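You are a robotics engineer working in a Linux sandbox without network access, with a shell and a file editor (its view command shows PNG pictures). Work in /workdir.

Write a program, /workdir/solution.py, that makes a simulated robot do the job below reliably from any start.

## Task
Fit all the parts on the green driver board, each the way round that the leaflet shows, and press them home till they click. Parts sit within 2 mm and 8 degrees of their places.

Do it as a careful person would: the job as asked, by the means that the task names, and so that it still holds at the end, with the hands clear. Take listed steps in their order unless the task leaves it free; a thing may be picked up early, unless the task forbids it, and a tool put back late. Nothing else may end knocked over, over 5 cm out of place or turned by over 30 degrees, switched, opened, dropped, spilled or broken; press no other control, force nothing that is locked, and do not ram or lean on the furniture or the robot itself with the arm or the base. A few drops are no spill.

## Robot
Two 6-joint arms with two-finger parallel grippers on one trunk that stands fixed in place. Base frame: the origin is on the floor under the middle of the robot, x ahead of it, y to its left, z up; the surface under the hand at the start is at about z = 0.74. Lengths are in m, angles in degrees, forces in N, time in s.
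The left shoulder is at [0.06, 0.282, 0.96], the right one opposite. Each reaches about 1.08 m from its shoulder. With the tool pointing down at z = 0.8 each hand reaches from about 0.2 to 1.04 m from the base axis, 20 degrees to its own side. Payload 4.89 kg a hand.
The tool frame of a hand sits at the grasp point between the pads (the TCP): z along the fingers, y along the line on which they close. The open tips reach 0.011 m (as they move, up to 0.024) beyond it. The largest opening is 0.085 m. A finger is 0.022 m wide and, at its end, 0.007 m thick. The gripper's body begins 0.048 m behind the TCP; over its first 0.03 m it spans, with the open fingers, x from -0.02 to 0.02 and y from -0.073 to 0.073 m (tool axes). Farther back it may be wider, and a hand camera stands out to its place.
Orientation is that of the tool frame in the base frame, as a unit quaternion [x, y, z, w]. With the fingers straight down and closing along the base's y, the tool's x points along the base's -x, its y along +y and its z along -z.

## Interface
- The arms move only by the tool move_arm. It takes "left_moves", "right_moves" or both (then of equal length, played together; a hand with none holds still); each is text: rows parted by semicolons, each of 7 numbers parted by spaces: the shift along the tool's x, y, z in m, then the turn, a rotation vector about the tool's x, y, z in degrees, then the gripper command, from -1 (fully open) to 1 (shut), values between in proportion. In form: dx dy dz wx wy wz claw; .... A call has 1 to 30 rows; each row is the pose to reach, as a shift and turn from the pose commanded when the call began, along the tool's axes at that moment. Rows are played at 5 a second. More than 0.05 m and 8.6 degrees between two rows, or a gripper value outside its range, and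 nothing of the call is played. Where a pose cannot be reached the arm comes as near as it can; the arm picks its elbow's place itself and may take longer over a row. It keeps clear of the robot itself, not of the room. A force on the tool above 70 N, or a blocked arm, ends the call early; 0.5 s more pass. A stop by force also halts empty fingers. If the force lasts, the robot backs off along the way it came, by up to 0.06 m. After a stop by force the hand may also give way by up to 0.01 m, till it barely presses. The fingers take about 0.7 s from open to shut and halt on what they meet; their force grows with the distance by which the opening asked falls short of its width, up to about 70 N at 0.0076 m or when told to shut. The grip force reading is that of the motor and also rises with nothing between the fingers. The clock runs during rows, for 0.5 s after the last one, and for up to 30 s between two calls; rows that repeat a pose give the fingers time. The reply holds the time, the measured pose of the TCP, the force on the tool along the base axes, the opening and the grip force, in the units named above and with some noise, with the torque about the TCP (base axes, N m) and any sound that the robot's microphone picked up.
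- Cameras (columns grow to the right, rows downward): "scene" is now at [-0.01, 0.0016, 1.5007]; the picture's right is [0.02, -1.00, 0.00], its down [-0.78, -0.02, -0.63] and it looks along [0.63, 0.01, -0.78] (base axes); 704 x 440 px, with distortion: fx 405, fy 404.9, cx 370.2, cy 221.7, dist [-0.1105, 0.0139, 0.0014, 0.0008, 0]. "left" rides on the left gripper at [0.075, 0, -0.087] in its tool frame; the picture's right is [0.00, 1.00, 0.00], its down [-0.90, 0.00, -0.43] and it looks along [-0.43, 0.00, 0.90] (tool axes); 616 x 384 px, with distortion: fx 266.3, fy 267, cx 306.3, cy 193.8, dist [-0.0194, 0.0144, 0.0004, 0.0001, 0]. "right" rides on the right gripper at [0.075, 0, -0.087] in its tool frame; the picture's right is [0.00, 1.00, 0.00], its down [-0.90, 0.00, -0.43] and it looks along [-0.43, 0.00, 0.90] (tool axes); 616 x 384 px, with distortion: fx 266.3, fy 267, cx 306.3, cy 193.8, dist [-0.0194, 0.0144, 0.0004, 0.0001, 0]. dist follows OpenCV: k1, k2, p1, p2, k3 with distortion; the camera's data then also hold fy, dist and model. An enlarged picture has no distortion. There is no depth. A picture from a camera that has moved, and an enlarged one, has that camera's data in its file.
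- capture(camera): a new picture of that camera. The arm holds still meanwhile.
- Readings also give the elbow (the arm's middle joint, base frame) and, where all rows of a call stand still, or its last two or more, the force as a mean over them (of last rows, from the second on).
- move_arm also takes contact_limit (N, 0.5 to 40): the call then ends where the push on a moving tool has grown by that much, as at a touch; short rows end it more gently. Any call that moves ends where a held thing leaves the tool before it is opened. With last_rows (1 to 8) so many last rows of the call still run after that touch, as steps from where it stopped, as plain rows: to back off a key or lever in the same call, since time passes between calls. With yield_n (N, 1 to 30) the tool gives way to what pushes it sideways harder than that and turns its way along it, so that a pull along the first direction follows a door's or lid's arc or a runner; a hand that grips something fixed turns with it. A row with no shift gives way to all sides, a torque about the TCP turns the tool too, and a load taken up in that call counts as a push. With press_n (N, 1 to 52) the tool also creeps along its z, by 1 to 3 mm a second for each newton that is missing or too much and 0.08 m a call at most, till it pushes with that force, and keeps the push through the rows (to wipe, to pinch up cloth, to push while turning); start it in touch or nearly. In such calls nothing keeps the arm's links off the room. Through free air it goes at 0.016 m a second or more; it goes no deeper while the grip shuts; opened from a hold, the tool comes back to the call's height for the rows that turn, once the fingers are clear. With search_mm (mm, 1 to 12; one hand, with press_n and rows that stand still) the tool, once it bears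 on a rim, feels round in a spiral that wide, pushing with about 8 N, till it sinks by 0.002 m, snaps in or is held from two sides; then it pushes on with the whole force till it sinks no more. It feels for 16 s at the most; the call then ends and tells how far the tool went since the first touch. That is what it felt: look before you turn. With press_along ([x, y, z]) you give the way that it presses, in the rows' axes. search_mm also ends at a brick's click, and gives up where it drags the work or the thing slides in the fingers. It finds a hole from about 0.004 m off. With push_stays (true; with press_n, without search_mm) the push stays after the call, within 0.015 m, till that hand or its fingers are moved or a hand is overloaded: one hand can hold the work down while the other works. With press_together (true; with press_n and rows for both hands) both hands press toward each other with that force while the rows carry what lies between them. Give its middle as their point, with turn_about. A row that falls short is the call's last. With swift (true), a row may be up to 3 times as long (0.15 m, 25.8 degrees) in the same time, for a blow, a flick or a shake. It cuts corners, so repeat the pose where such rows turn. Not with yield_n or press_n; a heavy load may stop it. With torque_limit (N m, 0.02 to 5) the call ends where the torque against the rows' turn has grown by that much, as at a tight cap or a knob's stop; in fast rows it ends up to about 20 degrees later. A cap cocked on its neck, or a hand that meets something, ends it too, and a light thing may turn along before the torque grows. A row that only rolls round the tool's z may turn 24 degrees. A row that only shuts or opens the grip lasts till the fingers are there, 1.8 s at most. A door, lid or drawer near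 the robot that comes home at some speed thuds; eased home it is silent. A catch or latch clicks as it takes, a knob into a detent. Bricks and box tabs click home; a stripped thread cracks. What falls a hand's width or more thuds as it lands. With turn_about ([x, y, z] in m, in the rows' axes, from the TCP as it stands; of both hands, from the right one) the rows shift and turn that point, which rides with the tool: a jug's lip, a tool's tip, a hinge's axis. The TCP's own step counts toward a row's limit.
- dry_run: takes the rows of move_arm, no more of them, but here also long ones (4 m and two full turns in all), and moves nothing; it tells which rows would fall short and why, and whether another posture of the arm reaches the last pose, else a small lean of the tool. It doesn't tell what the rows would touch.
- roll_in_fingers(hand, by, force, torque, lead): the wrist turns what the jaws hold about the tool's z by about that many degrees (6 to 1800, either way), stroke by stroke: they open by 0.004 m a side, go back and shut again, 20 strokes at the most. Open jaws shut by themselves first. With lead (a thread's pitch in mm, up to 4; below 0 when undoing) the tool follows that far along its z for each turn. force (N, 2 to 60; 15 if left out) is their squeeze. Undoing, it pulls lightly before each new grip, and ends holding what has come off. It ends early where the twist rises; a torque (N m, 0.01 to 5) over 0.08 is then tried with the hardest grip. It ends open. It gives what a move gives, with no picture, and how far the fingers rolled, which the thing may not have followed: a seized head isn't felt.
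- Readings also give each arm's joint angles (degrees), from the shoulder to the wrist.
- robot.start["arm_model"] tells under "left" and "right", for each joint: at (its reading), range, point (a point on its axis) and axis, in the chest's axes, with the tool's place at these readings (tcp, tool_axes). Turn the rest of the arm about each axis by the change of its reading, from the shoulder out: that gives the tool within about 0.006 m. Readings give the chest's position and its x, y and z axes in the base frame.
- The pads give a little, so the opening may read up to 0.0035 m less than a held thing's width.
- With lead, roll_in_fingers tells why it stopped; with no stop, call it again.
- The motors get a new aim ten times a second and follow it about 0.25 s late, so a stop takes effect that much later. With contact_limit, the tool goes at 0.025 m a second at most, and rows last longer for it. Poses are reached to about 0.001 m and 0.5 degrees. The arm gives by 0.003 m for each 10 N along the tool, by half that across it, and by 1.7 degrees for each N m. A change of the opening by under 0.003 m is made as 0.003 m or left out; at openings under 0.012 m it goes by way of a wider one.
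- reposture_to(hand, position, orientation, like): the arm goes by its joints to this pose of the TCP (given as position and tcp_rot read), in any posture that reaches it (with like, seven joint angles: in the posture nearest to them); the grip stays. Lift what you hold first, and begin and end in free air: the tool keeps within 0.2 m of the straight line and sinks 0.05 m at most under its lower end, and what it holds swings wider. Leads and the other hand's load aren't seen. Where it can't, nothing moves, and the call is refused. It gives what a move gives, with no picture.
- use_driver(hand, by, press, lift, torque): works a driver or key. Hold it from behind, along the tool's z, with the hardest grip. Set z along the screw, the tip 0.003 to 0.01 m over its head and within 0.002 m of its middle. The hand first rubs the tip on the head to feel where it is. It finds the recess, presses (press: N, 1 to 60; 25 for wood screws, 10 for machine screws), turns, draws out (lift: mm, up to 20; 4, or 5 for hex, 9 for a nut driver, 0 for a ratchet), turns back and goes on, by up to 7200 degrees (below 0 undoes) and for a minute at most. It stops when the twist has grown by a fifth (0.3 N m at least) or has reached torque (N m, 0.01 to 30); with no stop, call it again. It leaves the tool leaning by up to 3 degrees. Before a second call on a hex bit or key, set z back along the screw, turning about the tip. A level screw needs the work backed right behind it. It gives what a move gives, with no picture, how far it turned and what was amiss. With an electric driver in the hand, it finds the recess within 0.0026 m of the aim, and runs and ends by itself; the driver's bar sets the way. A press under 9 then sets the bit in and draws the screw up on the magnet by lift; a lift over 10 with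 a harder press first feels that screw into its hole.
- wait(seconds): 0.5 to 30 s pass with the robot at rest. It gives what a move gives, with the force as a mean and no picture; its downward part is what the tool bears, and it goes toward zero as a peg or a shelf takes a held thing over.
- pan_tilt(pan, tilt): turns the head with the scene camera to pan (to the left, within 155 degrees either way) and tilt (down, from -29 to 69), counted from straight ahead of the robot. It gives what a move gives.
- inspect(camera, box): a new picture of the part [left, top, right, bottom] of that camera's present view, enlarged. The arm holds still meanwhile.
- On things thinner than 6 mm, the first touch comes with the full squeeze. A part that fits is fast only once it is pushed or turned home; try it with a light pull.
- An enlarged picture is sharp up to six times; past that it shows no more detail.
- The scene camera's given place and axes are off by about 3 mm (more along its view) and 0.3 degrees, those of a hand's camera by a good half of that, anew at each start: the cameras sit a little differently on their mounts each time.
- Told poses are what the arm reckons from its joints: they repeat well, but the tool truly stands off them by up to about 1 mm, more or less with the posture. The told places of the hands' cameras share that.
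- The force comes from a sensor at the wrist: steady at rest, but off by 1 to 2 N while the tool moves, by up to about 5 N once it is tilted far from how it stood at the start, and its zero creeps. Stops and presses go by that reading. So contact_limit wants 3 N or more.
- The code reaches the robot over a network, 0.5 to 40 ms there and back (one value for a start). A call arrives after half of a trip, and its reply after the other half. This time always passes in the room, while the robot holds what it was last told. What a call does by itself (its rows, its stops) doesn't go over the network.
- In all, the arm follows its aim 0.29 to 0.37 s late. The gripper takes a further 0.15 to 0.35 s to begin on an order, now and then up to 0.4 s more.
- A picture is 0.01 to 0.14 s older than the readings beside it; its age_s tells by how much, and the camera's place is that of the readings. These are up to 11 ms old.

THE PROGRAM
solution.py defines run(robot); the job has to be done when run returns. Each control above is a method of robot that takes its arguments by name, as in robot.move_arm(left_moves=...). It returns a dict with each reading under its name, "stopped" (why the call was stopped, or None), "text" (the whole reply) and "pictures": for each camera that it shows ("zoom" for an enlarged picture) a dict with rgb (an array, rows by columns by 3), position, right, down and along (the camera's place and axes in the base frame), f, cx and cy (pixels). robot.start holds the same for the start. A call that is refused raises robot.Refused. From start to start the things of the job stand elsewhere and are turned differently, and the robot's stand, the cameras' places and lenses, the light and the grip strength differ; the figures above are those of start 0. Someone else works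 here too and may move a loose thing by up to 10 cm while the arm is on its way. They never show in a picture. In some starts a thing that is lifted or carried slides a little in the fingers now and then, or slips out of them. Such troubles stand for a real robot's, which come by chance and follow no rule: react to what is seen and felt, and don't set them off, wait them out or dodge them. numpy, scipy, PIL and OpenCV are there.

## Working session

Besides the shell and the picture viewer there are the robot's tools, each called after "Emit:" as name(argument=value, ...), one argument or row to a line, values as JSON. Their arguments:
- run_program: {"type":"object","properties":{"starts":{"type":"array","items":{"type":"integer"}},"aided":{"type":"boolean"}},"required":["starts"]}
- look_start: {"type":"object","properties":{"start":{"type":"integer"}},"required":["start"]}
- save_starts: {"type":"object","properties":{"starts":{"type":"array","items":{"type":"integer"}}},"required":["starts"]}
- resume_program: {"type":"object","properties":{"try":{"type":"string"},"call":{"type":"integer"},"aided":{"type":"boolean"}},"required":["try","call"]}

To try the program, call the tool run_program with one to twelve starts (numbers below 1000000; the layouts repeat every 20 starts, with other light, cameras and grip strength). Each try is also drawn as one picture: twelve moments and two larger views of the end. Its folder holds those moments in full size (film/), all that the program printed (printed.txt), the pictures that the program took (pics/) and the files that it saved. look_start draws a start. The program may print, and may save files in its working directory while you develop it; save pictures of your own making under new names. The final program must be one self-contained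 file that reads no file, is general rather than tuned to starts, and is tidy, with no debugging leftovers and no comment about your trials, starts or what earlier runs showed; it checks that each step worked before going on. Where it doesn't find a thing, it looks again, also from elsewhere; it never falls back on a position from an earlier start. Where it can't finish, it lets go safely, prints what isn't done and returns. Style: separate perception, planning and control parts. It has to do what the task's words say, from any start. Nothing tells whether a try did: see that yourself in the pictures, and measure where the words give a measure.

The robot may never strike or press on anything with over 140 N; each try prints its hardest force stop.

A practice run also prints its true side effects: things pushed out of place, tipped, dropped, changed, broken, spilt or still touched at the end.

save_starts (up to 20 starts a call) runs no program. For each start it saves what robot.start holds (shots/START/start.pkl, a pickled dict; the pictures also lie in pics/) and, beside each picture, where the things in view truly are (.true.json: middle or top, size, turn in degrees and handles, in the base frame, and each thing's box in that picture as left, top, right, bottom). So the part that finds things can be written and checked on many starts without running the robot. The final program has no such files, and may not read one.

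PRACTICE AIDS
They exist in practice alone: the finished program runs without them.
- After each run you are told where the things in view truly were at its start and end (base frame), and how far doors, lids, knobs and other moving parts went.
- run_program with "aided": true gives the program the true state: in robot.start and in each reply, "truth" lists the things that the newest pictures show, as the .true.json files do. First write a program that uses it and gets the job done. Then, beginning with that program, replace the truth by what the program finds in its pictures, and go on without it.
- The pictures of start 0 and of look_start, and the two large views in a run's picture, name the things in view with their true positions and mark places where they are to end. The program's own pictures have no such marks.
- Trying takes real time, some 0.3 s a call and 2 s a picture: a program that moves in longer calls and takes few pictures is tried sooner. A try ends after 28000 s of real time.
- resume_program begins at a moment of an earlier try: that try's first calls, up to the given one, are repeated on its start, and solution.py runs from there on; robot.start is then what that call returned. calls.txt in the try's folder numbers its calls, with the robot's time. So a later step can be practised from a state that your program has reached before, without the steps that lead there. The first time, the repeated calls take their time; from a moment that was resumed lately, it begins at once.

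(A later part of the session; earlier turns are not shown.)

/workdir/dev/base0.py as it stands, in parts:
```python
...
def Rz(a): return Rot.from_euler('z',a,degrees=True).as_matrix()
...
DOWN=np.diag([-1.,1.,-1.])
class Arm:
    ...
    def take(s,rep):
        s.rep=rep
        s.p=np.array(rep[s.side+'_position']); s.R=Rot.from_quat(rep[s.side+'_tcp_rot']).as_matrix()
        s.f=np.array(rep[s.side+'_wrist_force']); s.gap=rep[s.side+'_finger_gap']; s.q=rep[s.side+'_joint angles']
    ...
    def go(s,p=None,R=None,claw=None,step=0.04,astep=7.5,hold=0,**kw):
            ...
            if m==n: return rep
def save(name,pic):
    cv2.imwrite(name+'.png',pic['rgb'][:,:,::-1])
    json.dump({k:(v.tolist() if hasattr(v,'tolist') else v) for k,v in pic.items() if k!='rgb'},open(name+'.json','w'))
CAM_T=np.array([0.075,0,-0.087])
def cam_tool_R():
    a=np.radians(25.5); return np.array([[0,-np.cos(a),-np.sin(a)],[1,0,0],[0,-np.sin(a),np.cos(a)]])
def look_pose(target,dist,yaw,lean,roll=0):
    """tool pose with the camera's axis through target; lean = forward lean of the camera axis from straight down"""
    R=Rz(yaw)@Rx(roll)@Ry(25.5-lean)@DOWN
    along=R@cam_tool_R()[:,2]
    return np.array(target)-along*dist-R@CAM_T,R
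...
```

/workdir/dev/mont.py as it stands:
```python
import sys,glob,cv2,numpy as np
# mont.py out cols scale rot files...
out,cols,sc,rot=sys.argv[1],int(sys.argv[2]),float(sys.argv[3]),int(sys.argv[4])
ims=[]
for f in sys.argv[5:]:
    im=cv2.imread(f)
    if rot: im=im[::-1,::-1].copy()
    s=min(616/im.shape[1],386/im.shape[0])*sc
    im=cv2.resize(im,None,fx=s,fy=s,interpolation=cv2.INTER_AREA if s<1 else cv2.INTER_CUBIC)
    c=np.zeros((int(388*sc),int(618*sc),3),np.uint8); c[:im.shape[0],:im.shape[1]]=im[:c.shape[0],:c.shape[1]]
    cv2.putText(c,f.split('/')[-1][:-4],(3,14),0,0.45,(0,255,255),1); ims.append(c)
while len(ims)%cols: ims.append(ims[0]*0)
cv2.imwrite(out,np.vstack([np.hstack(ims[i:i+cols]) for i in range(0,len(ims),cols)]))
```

View /workdir/tmp/a.png

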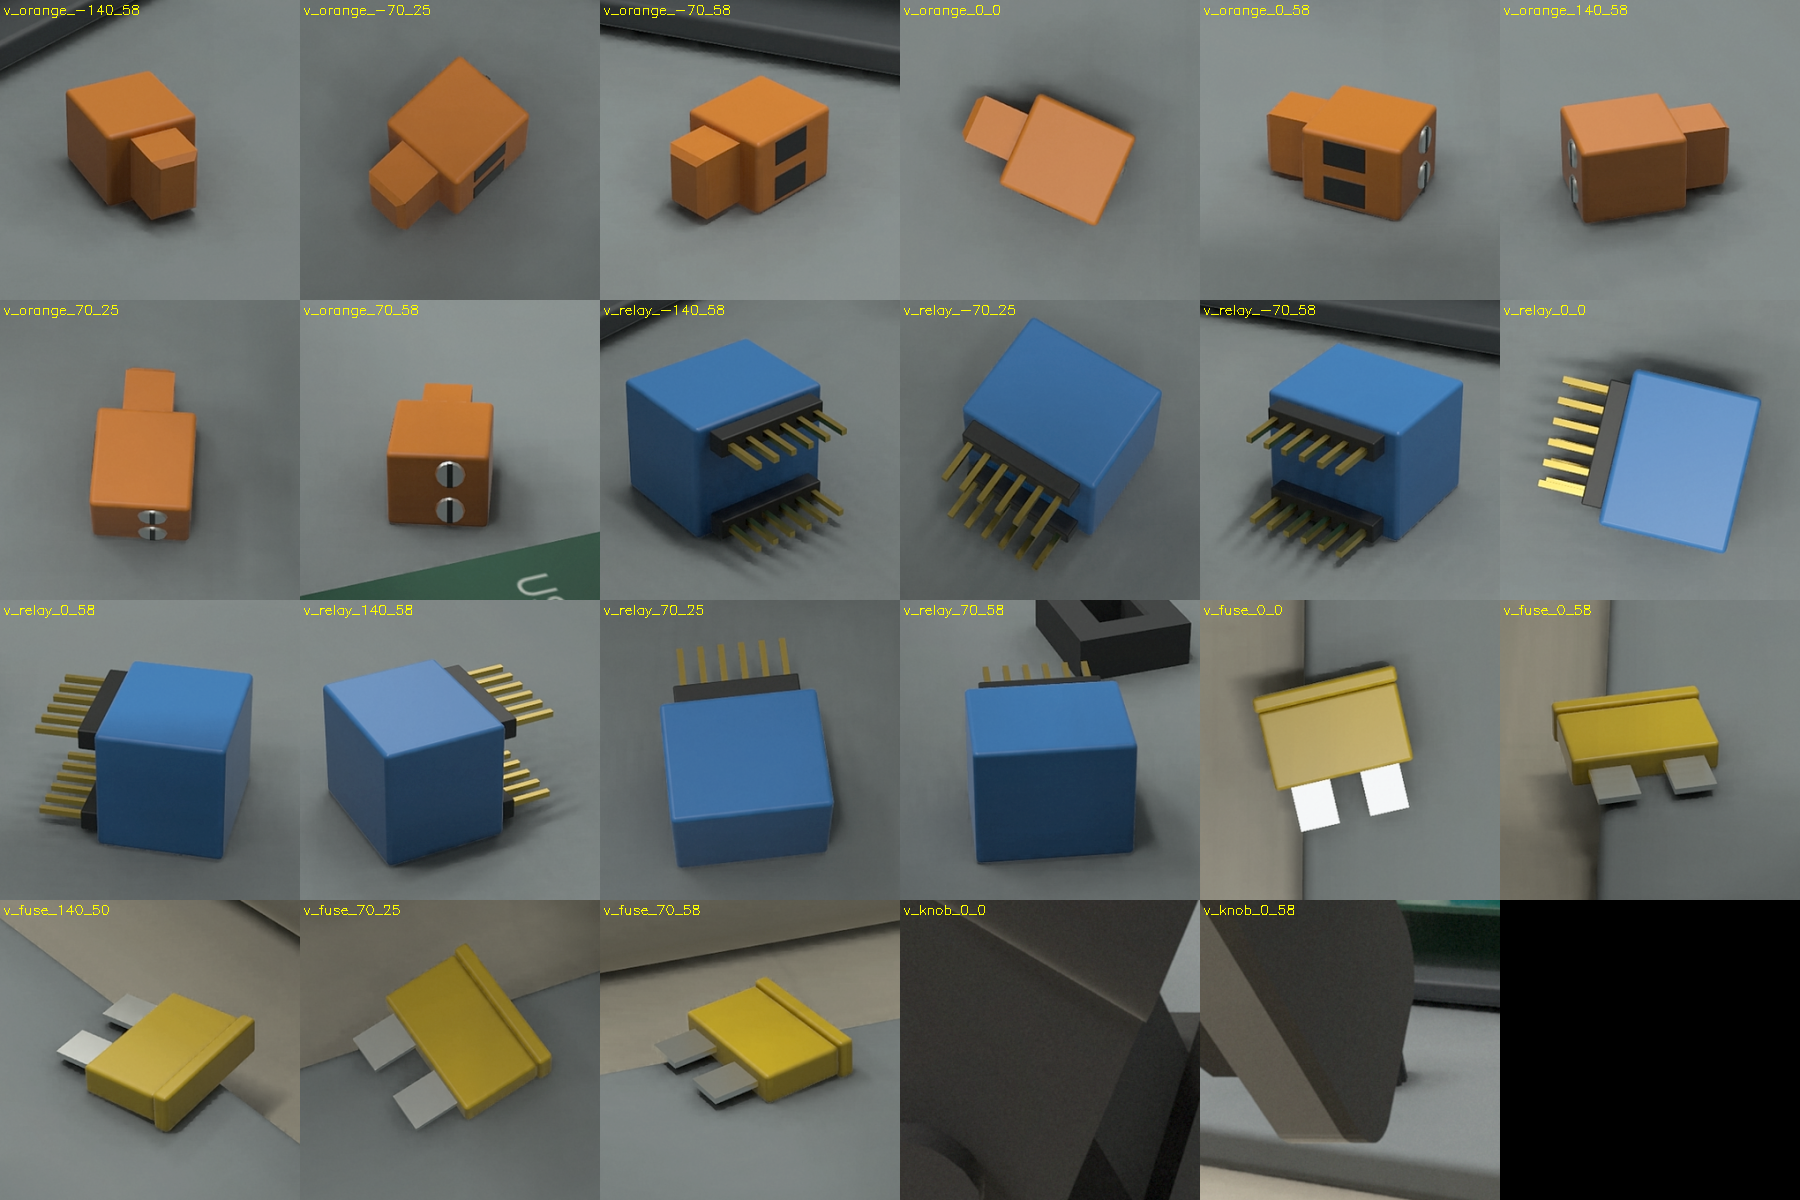

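View /workdir/tmp/b.png

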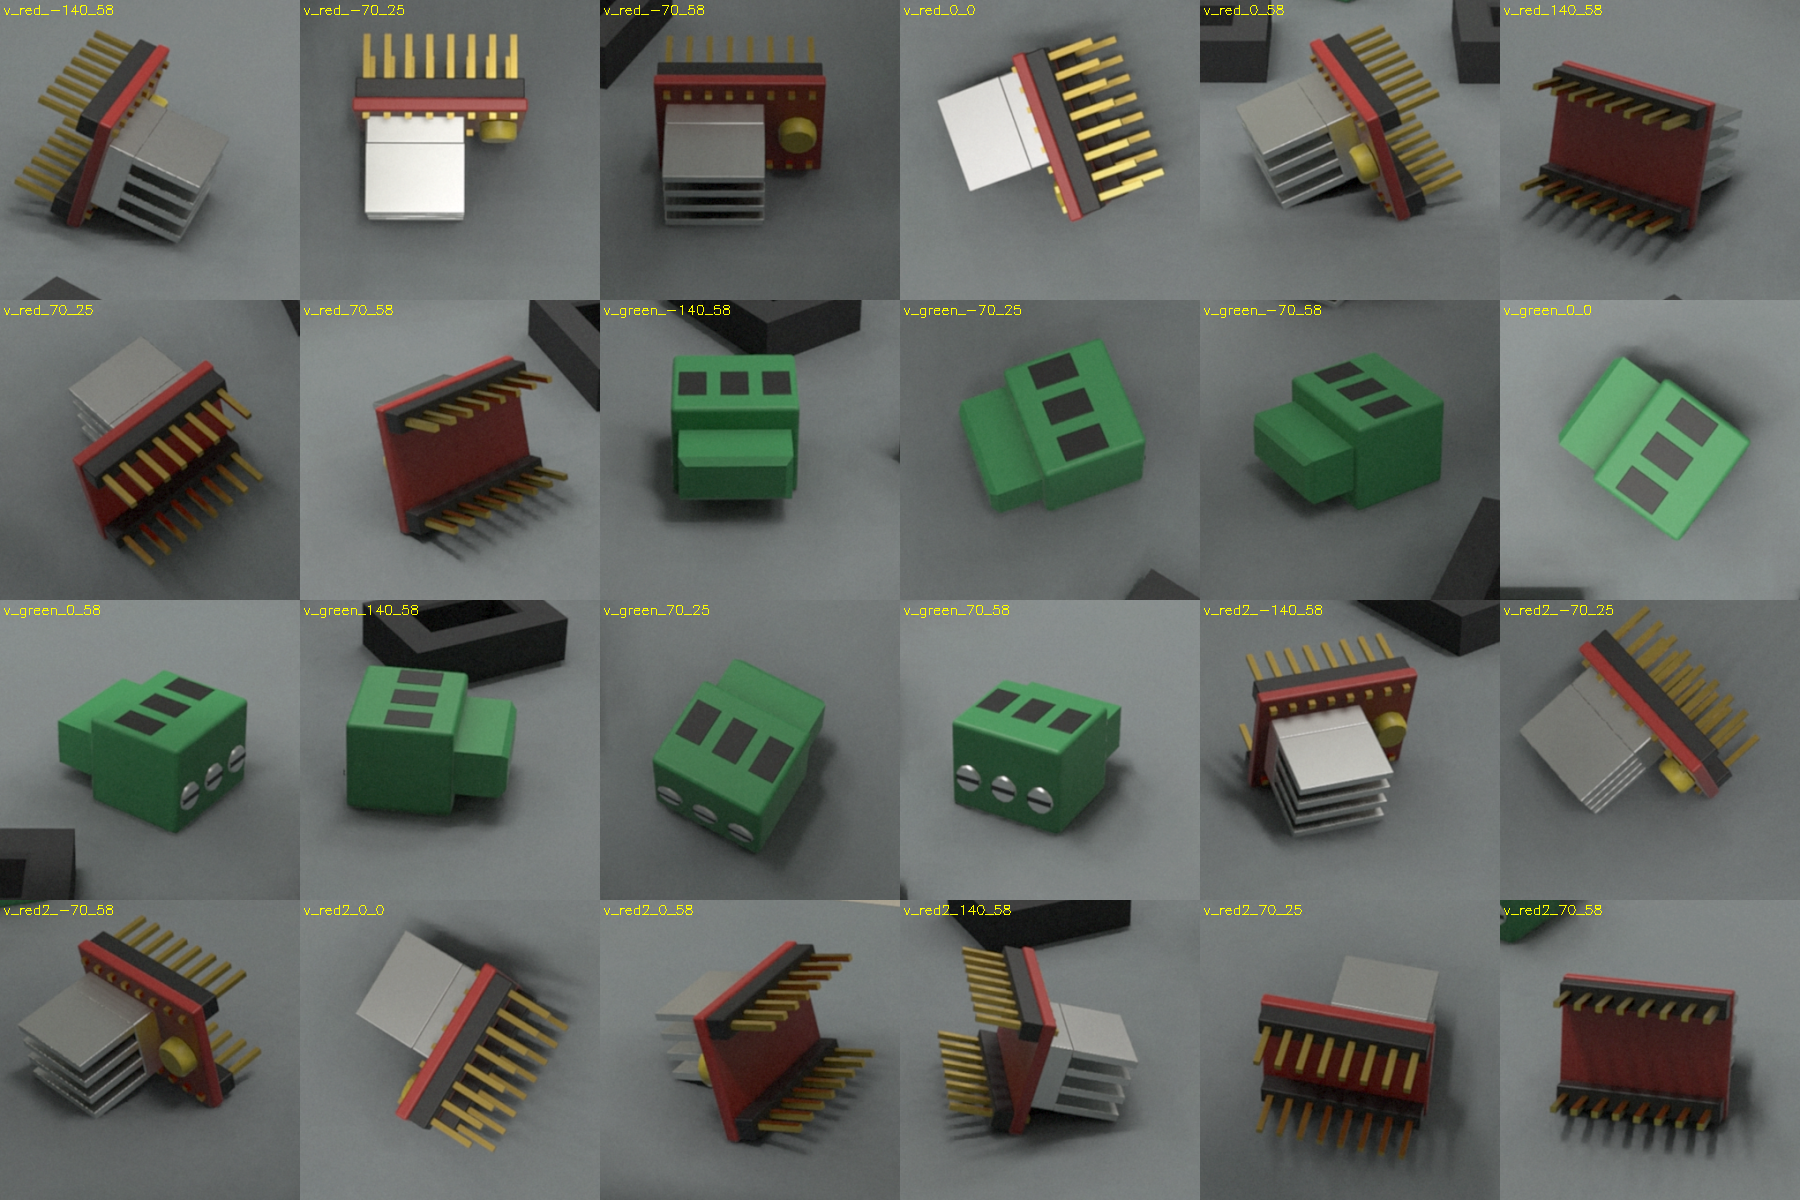

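```bash
cd /workdir && python3 - <<'EOF'
s=open('dev/base0.py').read()
a=s.index("    def go("); b=s.index("def save(")
s=s[:a]+'''    def go(s,p=None,R=None,claw=None,step=0.04,astep=7.5,hold=1,**kw):
        p=s.p.copy() if p is None else np.array(p,float); R=s.R.copy() if R is None else R
        if claw is not None: s.claw=claw
        while True:
            d=s.R.T@(p-s.p); w=Rot.from_matrix(s.R.T@R).as_rotvec(degrees=True)
            n=max(1,int(np.ceil(max(np.linalg.norm(d)/step,np.linalg.norm(w)/astep))))
            m=min(n,30-hold)
            fr=[(i+1)/n for i in range(m)]+[m/n]*hold
            rows='; '.join(' '.join('%.5f'%v for v in [*(d*t),*(w*t),s.claw]) for t in fr)
            rep=s.r.move_arm(**{s.side+'_moves':rows},**kw); s.take(rep)
            if rep['stopped']:
                print('STOP',rep['stopped']); return rep
            if m==n: return rep
    def grip(s,claw,n=1):
        s.claw=claw
        rep=s.r.move_arm(**{s.side+'_moves':'; '.join(['0 0 0 0 0 0 %.4f'%claw]*n)}); s.take(rep); return rep
    def wait(s,t=0.5):
        rep=s.r.wait(seconds=t); s.take(rep); return rep
'''+s[b:]
open('dev/base0.py','w').write(s)
EOF
cat > dev/e4.py <<'EOF'
def run(robot):
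    L=Arm(robot,'left'); R=Arm(robot,'right')
    t0=time.time()
    for hold in (0,1,2):
        for tgt in ([0.40,0.10,0.90],[0.45,0.3,0.95]):
            L.go(tgt,DOWN,hold=hold); a=L.p.copy(); L.wait(); b=L.p.copy(); L.wait(); print('hold',hold,a-tgt,b-tgt,L.p-tgt,Rot.from_matrix(L.R@DOWN.T).as_rotvec(degrees=True))
    print('t',time.time()-t0); t0=time.time()
    for c in (-1,-0.5,0,0.2,0.4,0.6,0.8,0.9,1):
        L.go([0.35,0.2,0.78],DOWN,claw=c); L.grip(c); L.wait()
        g=L.gap
        rep=L.go([0.35,0.2,0.74],contact_limit=3,step=0.002); 
        a=L.p.copy(); f=L.f.copy(); L.wait()
        print('claw',c,'gap',g,'touch',a,f,L.p,L.f)
    print(rep['text'])
    print('t',time.time()-t0); t0=time.time()
    L.go([0.45,0.15,0.90],DOWN,claw=0.5); L.wait()
    save('own0',robot.capture(camera='left')['pictures']['left'])
    print('t',time.time()-t0); t0=time.time()
    p,Rr=look_pose([0.45,0.15,0.99],0.36,90,85)
    R.go(p,Rr); R.go(p,Rr); print(R.p,p,R.q)
    for nm,yaw,c in (('side',0,0.5),('front',90,0.5),('frontopen',90,-1),('frontshut',90,1)):
        L.go([0.45,0.15,0.90],Rz(yaw)@DOWN,claw=c); L.grip(c); L.wait()
        rep=robot.capture(camera='right'); save('g_'+nm,rep['pictures']['right'])
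        rep=robot.inspect(camera='right',box=[156,70,456,270]); save('gz_'+nm,rep['pictures']['zoom'])
        print(nm,L.p.tolist(),L.R.tolist(),L.gap,L.q)
    print('t',time.time()-t0); t0=time.time()
EOF
cat dev/base0.py dev/e4.py > solution.py
```

```text
(no output)
```

Emit:
run_program(
  starts=[0],
)

```text
start 0: the program ran to its end; ended at 114 s after 88 calls; force stops 0; side effects: none; picture: runs/006_start0/film.png
truly, at the start (base frame, m): controller module middle [0.502, 0.258, 0.755], turned -17.0 degrees; red driver module middle [0.685, -0.128, 0.755], turned 110.0 degrees; red driver module middle [0.794, -0.024, 0.755], turned 119.0 degrees; red driver module middle [0.766, -0.179, 0.755], turned 72.0 degrees; display module middle [0.484, 0.167, 0.746], turned -105.0 degrees; blue relay middle [0.696, 0.218, 0.756], turned 76.0 degrees; blue relay middle [0.77, 0.28, 0.756], turned 128.0 degrees; yellow blade fuse middle [0.705, 0.36, 0.75], turned 103.0 degrees; green terminal plug middle [0.749, -0.125, 0.754], turned -36.0 degrees; green terminal plug middle [0.786, 0.034, 0.754], turned -151.0 degrees; green terminal plug middle [0.816, -0.214, 0.754], turned -129.0 degrees; orange terminal plug middle [0.626, 0.207, 0.753], turned 66.0 degrees; black knob middle [0.527, -0.044, 0.755], turned -117.0 degrees; black knob middle [0.419, -0.05, 0.747], turned 174.0 degrees; teal t-shirt middle [0.655, 0.529, 0.779], its own corners (two of the hem, then the upper outer ends) [[0.65, 0.449, 0.746], [0.632, 0.524, 0.745], [0.753, 0.546, 0.745], [0.582, 0.468, 0.747]], the middle of its top edge [0.708, 0.621, 0.746], 17% lying open; white basket middle [0.665, 0.52, 0.78], turned 0.0 degrees
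truly, at the end (base frame, m): controller module middle [0.502, 0.258, 0.755], turned -17.0 degrees; red driver module middle [0.685, -0.128, 0.755], turned 110.0 degrees; red driver module middle [0.794, -0.024, 0.755], turned 119.0 degrees; red driver module middle [0.766, -0.179, 0.755], turned 72.0 degrees; display module middle [0.484, 0.167, 0.746], turned -105.0 degrees; blue relay middle [0.696, 0.218, 0.756], turned 76.0 degrees; blue relay middle [0.77, 0.28, 0.756], turned 128.0 degrees; yellow blade fuse middle [0.705, 0.36, 0.75], turned 103.0 degrees; green terminal plug middle [0.749, -0.125, 0.754], turned -36.0 degrees; green terminal plug middle [0.786, 0.034, 0.754], turned -151.0 degrees; green terminal plug middle [0.816, -0.214, 0.754], turned -129.0 degrees; orange terminal plug middle [0.626, 0.207, 0.753], turned 66.0 degrees; black knob middle [0.527, -0.044, 0.755], turned -117.0 degrees; black knob middle [0.419, -0.05, 0.747], turned 174.0 degrees; green driver board middle [0.66, 0.055, 0.767], turned -90.0 degrees; grey work board middle [0.66, 0.055, 0.747], turned -90.0 degrees
changed by as much as was asked; the commanded pose now lies on the row's line, as far along as the tool got
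claw 1 gap 0.0 touch [0.3502 0.1997 0.7642] [-0.4  0.   0. ] [0.3502 0.1998 0.7642] [-0.4  0.3 -0.1]
time_s: 89.6
left_position: [0.3502, 0.1997, 0.7642]
left_tcp_rot: [0.0, 1.0, 0.003, 0.001]
left_wrist_force: [-0.4, 0.0, 0.0]
left_wrist_torque: [-0.01, -0.06, 0.01]
left_finger_gap: 0.0
left_gripper_force: 55.5
left_joint angles: [15.8, 13.7, 0.0, 145.6, 159.3, 90.3, 15.9]
left_elbow: [0.1548, 0.386, 1.373]
right_position: [0.5473, -0.1224, 1.0891]
right_tcp_rot: [0.0, 1.0, 0.001, 0.0]
right_wrist_force: [-0.6, 0.4, -0.6]
right_wrist_torque: [-0.05, -0.09, 0.0]
right_finger_gap: 0.0851
right_gripper_force: 0.0
right_joint angles: [17.8, 8.9, 0.0, 88.2, 97.2, 89.9, 17.8]
right_elbow: [0.12, -0.3931, 1.3801]
left joints allow a turn about the tool's z of: [190.0, -160.0]
chest position: [-0.0, 0.0001, 0.9599]
chest axes: [[1.0, 0.0, 0.0], [0.0, 1.0, 0.0], [0.0, 0.0, 1.0]]
head pan, tilt: [1.3, 51.1]
stopped in row 11 (left hand): the force on the tool changed by as much as was asked; the commanded pose now lies on the row's line, as far along as the tool got
t 95.84458112716675
t 4.136070013046265
[ 0.4501 -0.0952  1.0418] [ 0.45       -0.09560298  1.04184242] [-2.5, -6.3, 0.0, 128.5, 117.9, 31.0, -94.7]
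side [0.4504, 0.1496, 0.8997] [[-0.9999820001799984, -5.999940000599995e-06, -0.0059999400005999945], [5.999940000599995e-06, 0.9999980000199999, -0.001999980000199998], [0.0059999400005999945, -0.001999980000199998, -0.9999800001999981]] 0.0209 [18.2, 6.3, 0.0, 121.4, 127.5, 89.8, 18.2]
front [0.4499, 0.15, 0.9002] [[-0.0014124265568155902, -0.999998002225521, -0.001414424331294938], [-0.999998002225521, 0.0014144243312948202, -0.001412426556815708], [0.001414424331294938, 0.001412426556815708, -0.999998002225521]] 0.0209 [18.3, 6.1, 0.0, 121.7, 127.8, 89.9, 108.1]
frontopen [0.4499, 0.15, 0.9002] [[-0.0014124265568155902, -0.999998002225521, -0.001414424331294938], [-0.999998002225521, 0.0014144243312948202, -0.001412426556815708], [0.001414424331294938, 0.001412426556815708, -0.999998002225521]] 0.0851 [18.3, 6.1, 0.0, 121.7, 127.8, 89.9, 108.1]
frontshut [0.4496, 0.1501, 0.9001] [[-0.0028137963043541126, -0.9999709917906767, 0.007078003074870189], [-0.9999869963199586, 0.002843804796757463, 0.004233197995032595], [-0.004253203656634829, -0.00706599967790885, -0.9999659903752762]] 0.0 [18.5, 6.0, 0.0, 121.9, 128.2, 90.3, 108.4]
t 35.3910186290741
```

```bash
cd /workdir; P=$(ls -d runs/* | tail -1); cat $P/printed.txt | cut -c1-250; python3 dev/mont.py tmp/a.png 3 1 1 $P/own0.png $P/g_side.png $P/g_front.png $P/gz_side.png $P/gz_front.png $P/gz_frontopen.png
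```

```text
hold 0 [-0.0008 -0.0003 -0.0003] [-5.e-04  0.e+00 -1.e-04] [-5.e-04  0.e+00 -1.e-04] [ 0.         -0.11459152  0.        ]
hold 0 [ 0.0003 -0.0005  0.0002] [ 1.e-04 -2.e-04 -1.e-04] [ 1.e-04 -2.e-04 -1.e-04] [ 0.         -0.11459152  0.        ]
hold 1 [-2.e-04 -2.e-04  1.e-04] [-0.0001 -0.0001  0.0002] [-0.0001 -0.0001  0.0002] [0.         0.34377353 0.11459118]
hold 1 [ 4.e-04  1.e-04 -1.e-04] [ 5.e-04 -1.e-04 -2.e-04] [ 5.e-04 -1.e-04 -1.e-04] [ 0.11459148 -0.11459148  0.        ]
hold 2 [-0.0005 -0.0004  0.0007] [-0.0004 -0.0003  0.0007] [-0.0004 -0.0003  0.0007] [ 0.11459148 -0.11459148  0.        ]
hold 2 [ 0.0006  0.0005 -0.0009] [ 0.0006  0.0005 -0.001 ] [ 0.0006  0.0005 -0.0009] [-0.22918251  0.22918251  0.        ]
t 34.785518646240234
STOP stopped in row 17 (left hand): the force on the tool changed by as much as was asked; the commanded pose now lies on the row's line, as far along as the tool got
claw -1 gap 0.0851 touch [0.3506 0.2001 0.751 ] [-0.2  0.1  0.1] [0.3506 0.2001 0.751 ] [0.  0.4 0.3]
STOP stopped in row 14 (left hand): the force on the tool changed by as much as was asked; the commanded pose now lies on the row's line, as far along as the tool got
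claw -0.5 gap 0.0644 touch [0.3501 0.1999 0.7578] [-0.2  0.3  0.5] [0.3502 0.1999 0.7578] [-0.1  0.3  0.2]
STOP stopped in row 12 (left hand): the force on the tool changed by as much as was asked; the commanded pose now lies on the row's line, as far along as the tool got
claw 0 gap 0.0425 touch [0.3498 0.2    0.7622] [ 0.2 -0.1  0.1] [0.3497 0.2    0.7622] [ 0.3  0.3 -0.2]
STOP stopped in row 11 (left hand): the force on the tool changed by as much as was asked; the commanded pose now lies on the row's line, as far along as the tool got
claw 0.2 gap 0.0344 touch [0.3504 0.1999 0.763 ] [0.6 0.6 0.5] [0.3504 0.1999 0.763 ] [0.6 1.  0.3]
STOP stopped in row 10 (left hand): the force on the tool changed by as much as was asked; the commanded pose now lies on the row's line, as far along as the tool got
claw 0.4 gap 0.0252 touch [0.3501 0.1998 0.764 ] [-0.4 -0.2  0.3] [0.3501 0.1998 0.764 ] [-0.7  0.2 -0.1]
STOP stopped in row 11 (left hand): the force on the tool changed by as much as was asked; the commanded pose now lies on the row's line, as far along as the tool got
claw 0.6 gap 0.0173 touch [0.35   0.1997 0.7644] [-0.2  0.4  0.3] [0.3499 0.1997 0.7644] [-0.6  0.5  0.1]
STOP stopped in row 10 (left hand): the force on the tool changed by as much as was asked; the commanded pose now lies on the row's line, as far along as the tool got
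claw 0.8 gap 0.0088 touch [0.3498 0.2004 0.7645] [ 0.4  0.  -0.6] [0.3498 0.2004 0.7645] [ 0.3  0.2 -0.7]
STOP stopped in row 11 (left hand): the force on the tool changed by as much as was asked; the commanded pose now lies on the row's line, as far along as the tool got
claw 0.9 gap 0.0036 touch [0.3505 0.1997 0.7643] [0.  0.1 0. ] [0.3504 0.1997 0.7643] [ 0.1 -0.1 -0.2]
STOP stopped in row 11 (left hand): the force on the tool changed by as much as was asked; the commanded pose now lies on the row's line, as far along as the tool got
claw 1 gap 0.0 touch [0.3502 0.1997 0.7642] [-0.4  0.   0. ] [0.3502 0.1998 0.7642] [-0.4  0.3 -0.1]
time_s: 89.6
left_position: [0.3502, 0.1997, 0.7642]
left_tcp_rot: [0.0, 1.0, 0.003, 0.001]
left_wrist_force: [-0.4, 0.0, 0.0]
left_wrist_torque: [-0.01, -0.06, 0.01]
left_finger_gap: 0.0
left_gripper_force: 55.5
left_joint angles: [15.8, 13.7, 0.0, 145.6, 159.3, 90.3, 15.9]
left_elbow: [0.1548, 0.386, 1.373]
right_position: [0.5473, -0.1224, 1.0891]
right_tcp_rot: [0.0, 1.0, 0.001, 0.0]
right_wrist_force: [-0.6, 0.4, -0.6]
right_wrist_torque: [-0.05, -0.09, 0.0]
right_finger_gap: 0.0851
right_gripper_force: 0.0
right_joint angles: [17.8, 8.9, 0.0, 88.2, 97.2, 89.9, 17.8]
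right_elbow: [0.12, -0.3931, 1.3801]
left joints allow a turn about the tool's z of: [190.0, -160.0]
chest position: [-0.0, 0.0001, 0.9599]
chest axes: [[1.0, 0.0, 0.0], [0.0, 1.0, 0.0], [0.0, 0.0, 1.0]]
head pan, tilt: [1.3, 51.1]
stopped in row 11 (left hand): the force on the tool changed by as much as was asked; the commanded pose now lies on the row's line, as far along as the tool got
t 95.84458112716675
t 4.136070013046265
[ 0.4501 -0.0952  1.0418] [ 0.45       -0.09560298  1.04184242] [-2.5, -6.3, 0.0, 128.5, 117.9, 31.0, -94.7]
side [0.4504, 0.1496, 0.8997] [[-0.9999820001799984, -5.999940000599995e-06, -0.0059999400005999945], [5.999940000599995e-06, 0.9999980000199999, -0.001999980000199998], [0.0059999400005999945, -0.001999980000199998, -0.9999800001999981]] 0.0209 [18.
front [0.4499, 0.15, 0.9002] [[-0.0014124265568155902, -0.999998002225521, -0.001414424331294938], [-0.999998002225521, 0.0014144243312948202, -0.001412426556815708], [0.001414424331294938, 0.001412426556815708, -0.999998002225521]] 0.0209 [18.3, 6.1
frontopen [0.4499, 0.15, 0.9002] [[-0.0014124265568155902, -0.999998002225521, -0.001414424331294938], [-0.999998002225521, 0.0014144243312948202, -0.001412426556815708], [0.001414424331294938, 0.001412426556815708, -0.999998002225521]] 0.0851 [18.3,
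frontshut [0.4496, 0.1501, 0.9001] [[-0.0028137963043541126, -0.9999709917906767, 0.007078003074870189], [-0.9999869963199586, 0.002843804796757463, 0.004233197995032595], [-0.004253203656634829, -0.00706599967790885, -0.9999659903752762]] 0.0 [18.5,
t 35.3910186290741
```

View /workdir/tmp/a.png

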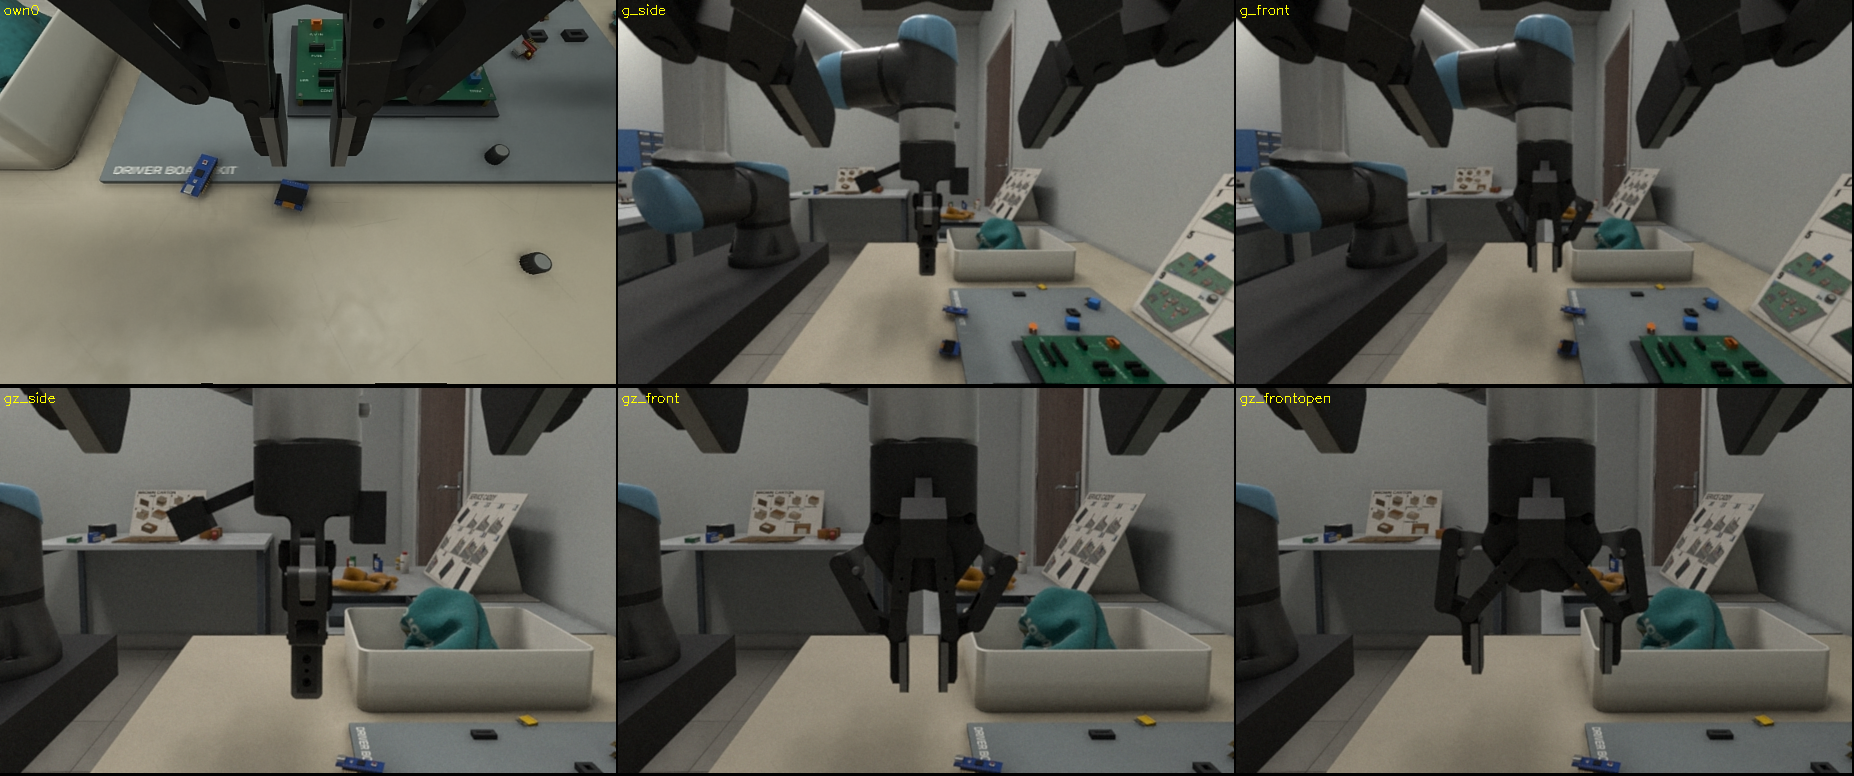

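```bash
cd /workdir && cat > dev/e5.py <<'EOF'
def both(robot,L,R,pl,pr,Rl=DOWN,Rr=DOWN,hold=1):
    seg=[]
    for A,p,Q in ((L,pl,Rl),(R,pr,Rr)):
        seg.append((A.R.T@(np.array(p)-A.p),Rot.from_matrix(A.R.T@Q).as_rotvec(degrees=True)))
    n=int(np.ceil(max(max(np.linalg.norm(d)/0.048,np.linalg.norm(w)/8.4) for d,w in seg)))
    fr=[(i+1)/n for i in range(n)]+[1]*hold
    rows=['; '.join(' '.join('%.5f'%v for v in [*(d*t),*(w*t),A.claw]) for t in fr) for A,(d,w) in zip((L,R),seg)]
    rep=robot.move_arm(left_moves=rows[0],right_moves=rows[1]); L.take(rep); R.take(rep)
def run(robot):
    t0=time.time(); print('begin',t0)
    L=Arm(robot,'left'); R=Arm(robot,'right')
    things={}; log=[]
    def keep(tag,A,rep):
        pic=rep['pictures'].get('zoom') or rep['pictures'][A.side]
        for t in rep.get('truth',[]):
            if 'shirt' not in t['name'] or 'size' in t: things[(t['name'],tuple(t['centre']))]=t
        log.append(dict(tag=tag,side=A.side,pic=pic,p=np.array(rep[A.side+'_position']),quat=rep[A.side+'_tcp_rot'],gap=rep[A.side+'_finger_gap']))
    for i,x in enumerate((0.45,0.72)):
        both(robot,L,R,[x,0.23,1.03],[x,-0.17,1.03])
        for A in (L,R):
            keep(f'survey{i}',A,robot.capture(camera=A.side))
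            for b in ([0,20,330,226],[286,20,616,226]): keep(f'surveyz{i}',A,robot.inspect(camera=A.side,box=b))
        if i==0:
            for A in (L,R):
                for b in ([130,215,250,290],[365,215,485,290]): keep('fingers',A,robot.inspect(camera=A.side,box=b))
    board=[t for t in things.values() if t['name']=='green driver board'][0]['centre']
    L.claw=R.claw=-0.1
    parts=[t for t in things.values() if max(t['size'])<0.05]
    for A,O in ((L,R),(R,L)):
        sg=1 if A is L else -1
        both(robot,L,R,*[[board[0]-0.02,board[1],0.93],[0.5,-sg*0.42,1.05]][::sg])
        for b in ([180,40,436,200],): keep('board',A,robot.inspect(camera=A.side,box=b))
        keep('board',A,robot.capture(camera=A.side))
        mine=[t for t in parts if (t['centre'][1]>board[1]-0.03)==(A is L)]
        k=0
        while mine:
            t=min(mine,key=lambda t:np.linalg.norm(np.array(t['centre'])-A.p)); mine.remove(t); c=np.array(t['centre'])
            for dy in ((-0.035,0.035) if k%2==0 else (0.035,-0.035)):
                Q=Rz(-dy*1400)@DOWN
                A.go(c+[0,0,0.075]+Q@[0.01,0,0],Q,step=0.048,astep=8.4,hold=0)
                Rc=A.R@cam_tool_R(); q=Rc.T@(c-(A.p+A.R@CAM_T)); u=306.3+266.3*q[0]/q[2]; v=193.8+267*q[1]/q[2]
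                w=140 if 'controller' in t['name'] else 112
                keep(t,A,robot.inspect(camera=A.side,box=[int(u-w/2),int(v-w*.31),int(u+w/2),int(v+w*.31)]))
            k+=1
        A.go(A.p+[0,0,0.1],hold=0)
    pickle.dump(dict(log=log,things=list(things.values())),open('data.pkl','wb'))
    print('end',time.time(),time.time()-t0,len(parts))
EOF
cat dev/base0.py dev/e5.py > solution.py
```

```text
(no output)
```

Emit:
run_program(
  starts=[1,4,17],
  aided=true,
)

```text
start 1: the program crashed; ended at 2 s after 2 calls; force stops 0; side effects: none; picture: runs/007_start1/film.png
truly, at the start (base frame, m): red driver module middle [0.737, -0.08, 0.755], turned -48.0 degrees; red driver module middle [0.781, -0.05, 0.755], turned -94.0 degrees; red driver module middle [0.656, -0.166, 0.755], turned 85.0 degrees; blue relay middle [0.774, 0.231, 0.756], turned 178.0 degrees; blue relay middle [0.733, 0.329, 0.756], turned 115.0 degrees; yellow blade fuse middle [0.786, 0.369, 0.75], turned -21.0 degrees; green terminal plug middle [0.661, -0.098, 0.754], turned 143.0 degrees; green terminal plug middle [0.764, 0.006, 0.754], turned -122.0 degrees; green terminal plug middle [0.788, -0.128, 0.754], turned -143.0 degrees; orange terminal plug middle [0.789, 0.295, 0.753], turned 40.0 degrees; teal t-shirt middle [0.655, 0.579, 0.779], its own corners (two of the hem, then the upper outer ends) [[0.65, 0.498, 0.746], [0.632, 0.574, 0.745], [0.753, 0.595, 0.745], [0.582, 0.518, 0.747]], the middle of its top edge [0.708, 0.671, 0.746], 17% lying open; white basket middle [0.665, 0.57, 0.78], turned 0.0 degrees; folded teal t-shirt middle [0.665, -0.337, 0.771], turned -89.0 degrees; folded teal t-shirt middle [0.668, -0.333, 0.75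], turned -91.0 degrees; green driver board middle [0.66, 0.105, 0.767], turned -90.0 degrees; grey work board middle [0.66, 0.105, 0.747], turned -90.0 degrees
truly, at the end (base frame, m): controller module middle [0.472, 0.087, 0.746], turned -111.0 degrees; red driver module middle [0.737, -0.08, 0.755], turned -48.0 degrees; red driver module middle [0.781, -0.05, 0.755], turned -94.0 degrees; red driver module middle [0.656, -0.166, 0.755], turned 85.0 degrees; display module middle [0.419, 0.133, 0.746], turned 97.0 degrees; blue relay middle [0.774, 0.231, 0.756], turned 178.0 degrees; blue relay middle [0.733, 0.329, 0.756], turned 115.0 degrees; yellow blade fuse middle [0.786, 0.369, 0.75], turned -21.0 degrees; green terminal plug middle [0.661, -0.098, 0.754], turned 143.0 degrees; green terminal plug middle [0.764, 0.006, 0.754], turned -122.0 degrees; green terminal plug middle [0.788, -0.128, 0.754], turned -143.0 degrees; orange terminal plug middle [0.789, 0.295, 0.753], turned 40.0 degrees; black knob middle [0.503, -0.06, 0.755], turned 69.0 degrees; black knob middle [0.49, 0.026, 0.747], turned 21.0 degrees; green driver board middle [0.66, 0.105, 0.767], turned -90.0 degrees; folded teal t-shirt middle [0.665, -0.337, 0.771], turned -89.0 degrees
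begin 1798472288.4495149
Traceback (most recent call last):
  File "solution.py", line 70, in run
    keep(f'survey{i}',A,robot.capture(camera=A.side))
    ~~~~^^^^^^^^^^^^^^^^^^^^^^^^^^^^^^^^^^^^^^^^^^^^^
  File "solution.py", line 66, in keep
    log.append(dict(tag=tag,side=A.side,pic=pic,p=np.array(rep[A.side+'_position']),quat=rep[A.side+'_tcp_rot'],gap=rep[A.side+'_finger_gap']))
                                                           ~~~^^^^^^^^^^^^^^^^^^^^
KeyError: 'left_position'

start 4: the program crashed; ended at 2 s after 2 calls; force stops 0; side effects: none; picture: runs/007_start4/film.png
truly, at the start (base frame, m): controller module middle [0.576, 0.179, 0.746], turned -76.0 degrees; red driver module middle [0.873, -0.064, 0.755], turned 15.0 degrees; red driver module middle [0.895, -0.12, 0.755], turned 25.0 degrees; red driver module middle [0.749, -0.287, 0.755], turned -114.0 degrees; display module middle [0.543, 0.12, 0.746], turned -15.0 degrees; blue relay middle [0.809, 0.152, 0.756], turned 136.0 degrees; blue relay middle [0.828, 0.233, 0.756], turned -118.0 degrees; yellow blade fuse middle [0.714, 0.27, 0.75], turned -80.0 degrees; green terminal plug middle [0.863, -0.199, 0.754], turned -171.0 degrees; green terminal plug middle [0.779, -0.22, 0.754], turned -45.0 degrees; orange terminal plug middle [0.867, 0.058, 0.753], turned -83.0 degrees; black knob middle [0.654, 0.022, 0.755], turned -71.0 degrees; black knob middle [0.648, -0.264, 0.755], turned 6.0 degrees; teal t-shirt middle [0.755, 0.479, 0.779], its own corners (two of the hem, then the upper outer ends) [[0.75, 0.398, 0.746], [0.732, 0.474, 0.745], [0.853, 0.495, 0.745], [0.682, 0.418, 0.747]], the middle of its top edge [0.808, 0.571, 0.746], 17% lying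 open; white basket middle [0.765, 0.47, 0.78], turned 0.0 degrees; green driver board middle [0.76, 0.005, 0.767], turned -90.0 degrees
truly, at the end (base frame, m): controller module middle [0.576, 0.179, 0.746], turned -76.0 degrees; red driver module middle [0.873, -0.064, 0.755], turned 15.0 degrees; red driver module middle [0.895, -0.12, 0.755], turned 25.0 degrees; red driver module middle [0.749, -0.287, 0.755], turned -114.0 degrees; display module middle [0.543, 0.12, 0.746], turned -15.0 degrees; blue relay middle [0.809, 0.152, 0.756], turned 136.0 degrees; blue relay middle [0.828, 0.233, 0.756], turned -118.0 degrees; yellow blade fuse middle [0.714, 0.27, 0.75], turned -80.0 degrees; green terminal plug middle [0.863, -0.199, 0.754], turned -171.0 degrees; green terminal plug middle [0.862, 0.101, 0.754], turned 151.0 degrees; green terminal plug middle [0.779, -0.22, 0.754], turned -45.0 degrees; orange terminal plug middle [0.867, 0.058, 0.753], turned -83.0 degrees; black knob middle [0.648, -0.264, 0.755], turned 6.0 degrees; green driver board middle [0.76, 0.005, 0.767], turned -90.0 degrees
begin 1798472289.9650512
Traceback (most recent call last):
  File "solution.py", line 70, in run
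    keep(f'survey{i}',A,robot.capture(camera=A.side))
    ~~~~^^^^^^^^^^^^^^^^^^^^^^^^^^^^^^^^^^^^^^^^^^^^^
  File "solution.py", line 66, in keep
    log.append(dict(tag=tag,side=A.side,pic=pic,p=np.array(rep[A.side+'_position']),quat=rep[A.side+'_tcp_rot'],gap=rep[A.side+'_finger_gap']))
                                                           ~~~^^^^^^^^^^^^^^^^^^^^
KeyError: 'left_position'

start 17: the program crashed; ended at 2 s after 2 calls; force stops 0; side effects: none; picture: runs/007_start17/film.png
truly, at the start (base frame, m): controller module middle [0.501, 0.156, 0.755], turned 30.0 degrees; red driver module middle [0.54, -0.219, 0.755], turned 114.0 degrees; red driver module middle [0.749, -0.038, 0.755], turned 46.0 degrees; red driver module middle [0.618, -0.332, 0.755], turned -94.0 degrees; blue relay middle [0.722, 0.166, 0.756], turned 50.0 degrees; blue relay middle [0.589, 0.275, 0.751], turned 90.0 degrees; yellow blade fuse middle [0.686, 0.231, 0.75], turned -151.0 degrees; green terminal plug middle [0.695, -0.228, 0.754], turned -155.0 degrees; green terminal plug middle [0.582, -0.245, 0.754], turned 6.0 degrees; green terminal plug middle [0.703, -0.326, 0.754], turned 150.0 degrees; orange terminal plug middle [0.741, 0.107, 0.753], turned -125.0 degrees; black knob middle [0.488, -0.23, 0.755], turned 107.0 degrees; black knob middle [0.476, -0.314, 0.755], turned -10.0 degrees; folded teal t-shirt middle [0.616, -0.487, 0.771], turned -89.0 degrees; folded teal t-shirt middle [0.619, -0.483, 0.75], turned -91.0 degrees; green driver board middle [0.61, -0.045, 0.767], turned -90.0 degrees
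truly, at the end (base frame, m): controller module middle [0.501, 0.156, 0.755], turned 30.0 degrees; red driver module middle [0.54, -0.219, 0.755], turned 114.0 degrees; red driver module middle [0.749, -0.038, 0.755], turned 46.0 degrees; red driver module middle [0.618, -0.332, 0.755], turned -94.0 degrees; display module middle [0.39, 0.169, 0.746], turned -5.0 degrees; blue relay middle [0.722, 0.166, 0.756], turned 50.0 degrees; blue relay middle [0.589, 0.275, 0.751], turned 90.0 degrees; yellow blade fuse middle [0.686, 0.231, 0.75], turned -151.0 degrees; green terminal plug middle [0.695, -0.228, 0.754], turned -155.0 degrees; green terminal plug middle [0.582, -0.245, 0.754], turned 6.0 degrees; green terminal plug middle [0.703, -0.326, 0.754], turned 150.0 degrees; orange terminal plug middle [0.741, 0.107, 0.753], turned -125.0 degrees; black knob middle [0.488, -0.23, 0.755], turned 107.0 degrees; black knob middle [0.476, -0.314, 0.755], turned -10.0 degrees; green driver board middle [0.61, -0.045, 0.767], turned -90.0 degrees; grey work board middle [0.61, -0.045, 0.747], turned -90.0 degrees
begin 1798472288.4497273
Traceback (most recent call last):
  File "solution.py", line 70, in run
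    keep(f'survey{i}',A,robot.capture(camera=A.side))
    ~~~~^^^^^^^^^^^^^^^^^^^^^^^^^^^^^^^^^^^^^^^^^^^^^
  File "solution.py", line 66, in keep
    log.append(dict(tag=tag,side=A.side,pic=pic,p=np.array(rep[A.side+'_position']),quat=rep[A.side+'_tcp_rot'],gap=rep[A.side+'_finger_gap']))
                                                           ~~~^^^^^^^^^^^^^^^^^^^^
KeyError: 'left_position'
```

```bash
cd /workdir; for P in $(ls -d runs/* | tail -3); do ls $P; cat $P/printed.txt | cut -c1-250; done
```

```text
calls.txt
film
film.png
pics
printed.txt
solution.py
begin 1798472288.4495149
Traceback (most recent call last):
  File "solution.py", line 70, in run
    keep(f'survey{i}',A,robot.capture(camera=A.side))
    ~~~~^^^^^^^^^^^^^^^^^^^^^^^^^^^^^^^^^^^^^^^^^^^^^
  File "solution.py", line 66, in keep
    log.append(dict(tag=tag,side=A.side,pic=pic,p=np.array(rep[A.side+'_position']),quat=rep[A.side+'_tcp_rot'],gap=rep[A.side+'_finger_gap']))
                                                           ~~~^^^^^^^^^^^^^^^^^^^^
KeyError: 'left_position'
calls.txt
film
film.png
pics
printed.txt
solution.py
begin 1798472288.4497273
Traceback (most recent call last):
  File "solution.py", line 70, in run
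    keep(f'survey{i}',A,robot.capture(camera=A.side))
    ~~~~^^^^^^^^^^^^^^^^^^^^^^^^^^^^^^^^^^^^^^^^^^^^^
  File "solution.py", line 66, in keep
    log.append(dict(tag=tag,side=A.side,pic=pic,p=np.array(rep[A.side+'_position']),quat=rep[A.side+'_tcp_rot'],gap=rep[A.side+'_finger_gap']))
                                                           ~~~^^^^^^^^^^^^^^^^^^^^
KeyError: 'left_position'
calls.txt
film
film.png
pics
printed.txt
solution.py
begin 1798472289.9650512
Traceback (most recent call last):
  File "solution.py", line 70, in run
    keep(f'survey{i}',A,robot.capture(camera=A.side))
    ~~~~^^^^^^^^^^^^^^^^^^^^^^^^^^^^^^^^^^^^^^^^^^^^^
  File "solution.py", line 66, in keep
    log.append(dict(tag=tag,side=A.side,pic=pic,p=np.array(rep[A.side+'_position']),quat=rep[A.side+'_tcp_rot'],gap=rep[A.side+'_finger_gap']))
                                                           ~~~^^^^^^^^^^^^^^^^^^^^
KeyError: 'left_position'
```

```bash
cd /workdir && sed -i "s/p=np.array(rep\[A.side+'_position'\]),quat=rep\[A.side+'_tcp_rot'\],gap=rep\[A.side+'_finger_gap'\]/p=A.p.copy(),R=A.R.copy(),gap=A.gap/" dev/e5.py && cat dev/base0.py dev/e5.py > solution.py
```

```text
(no output)
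```

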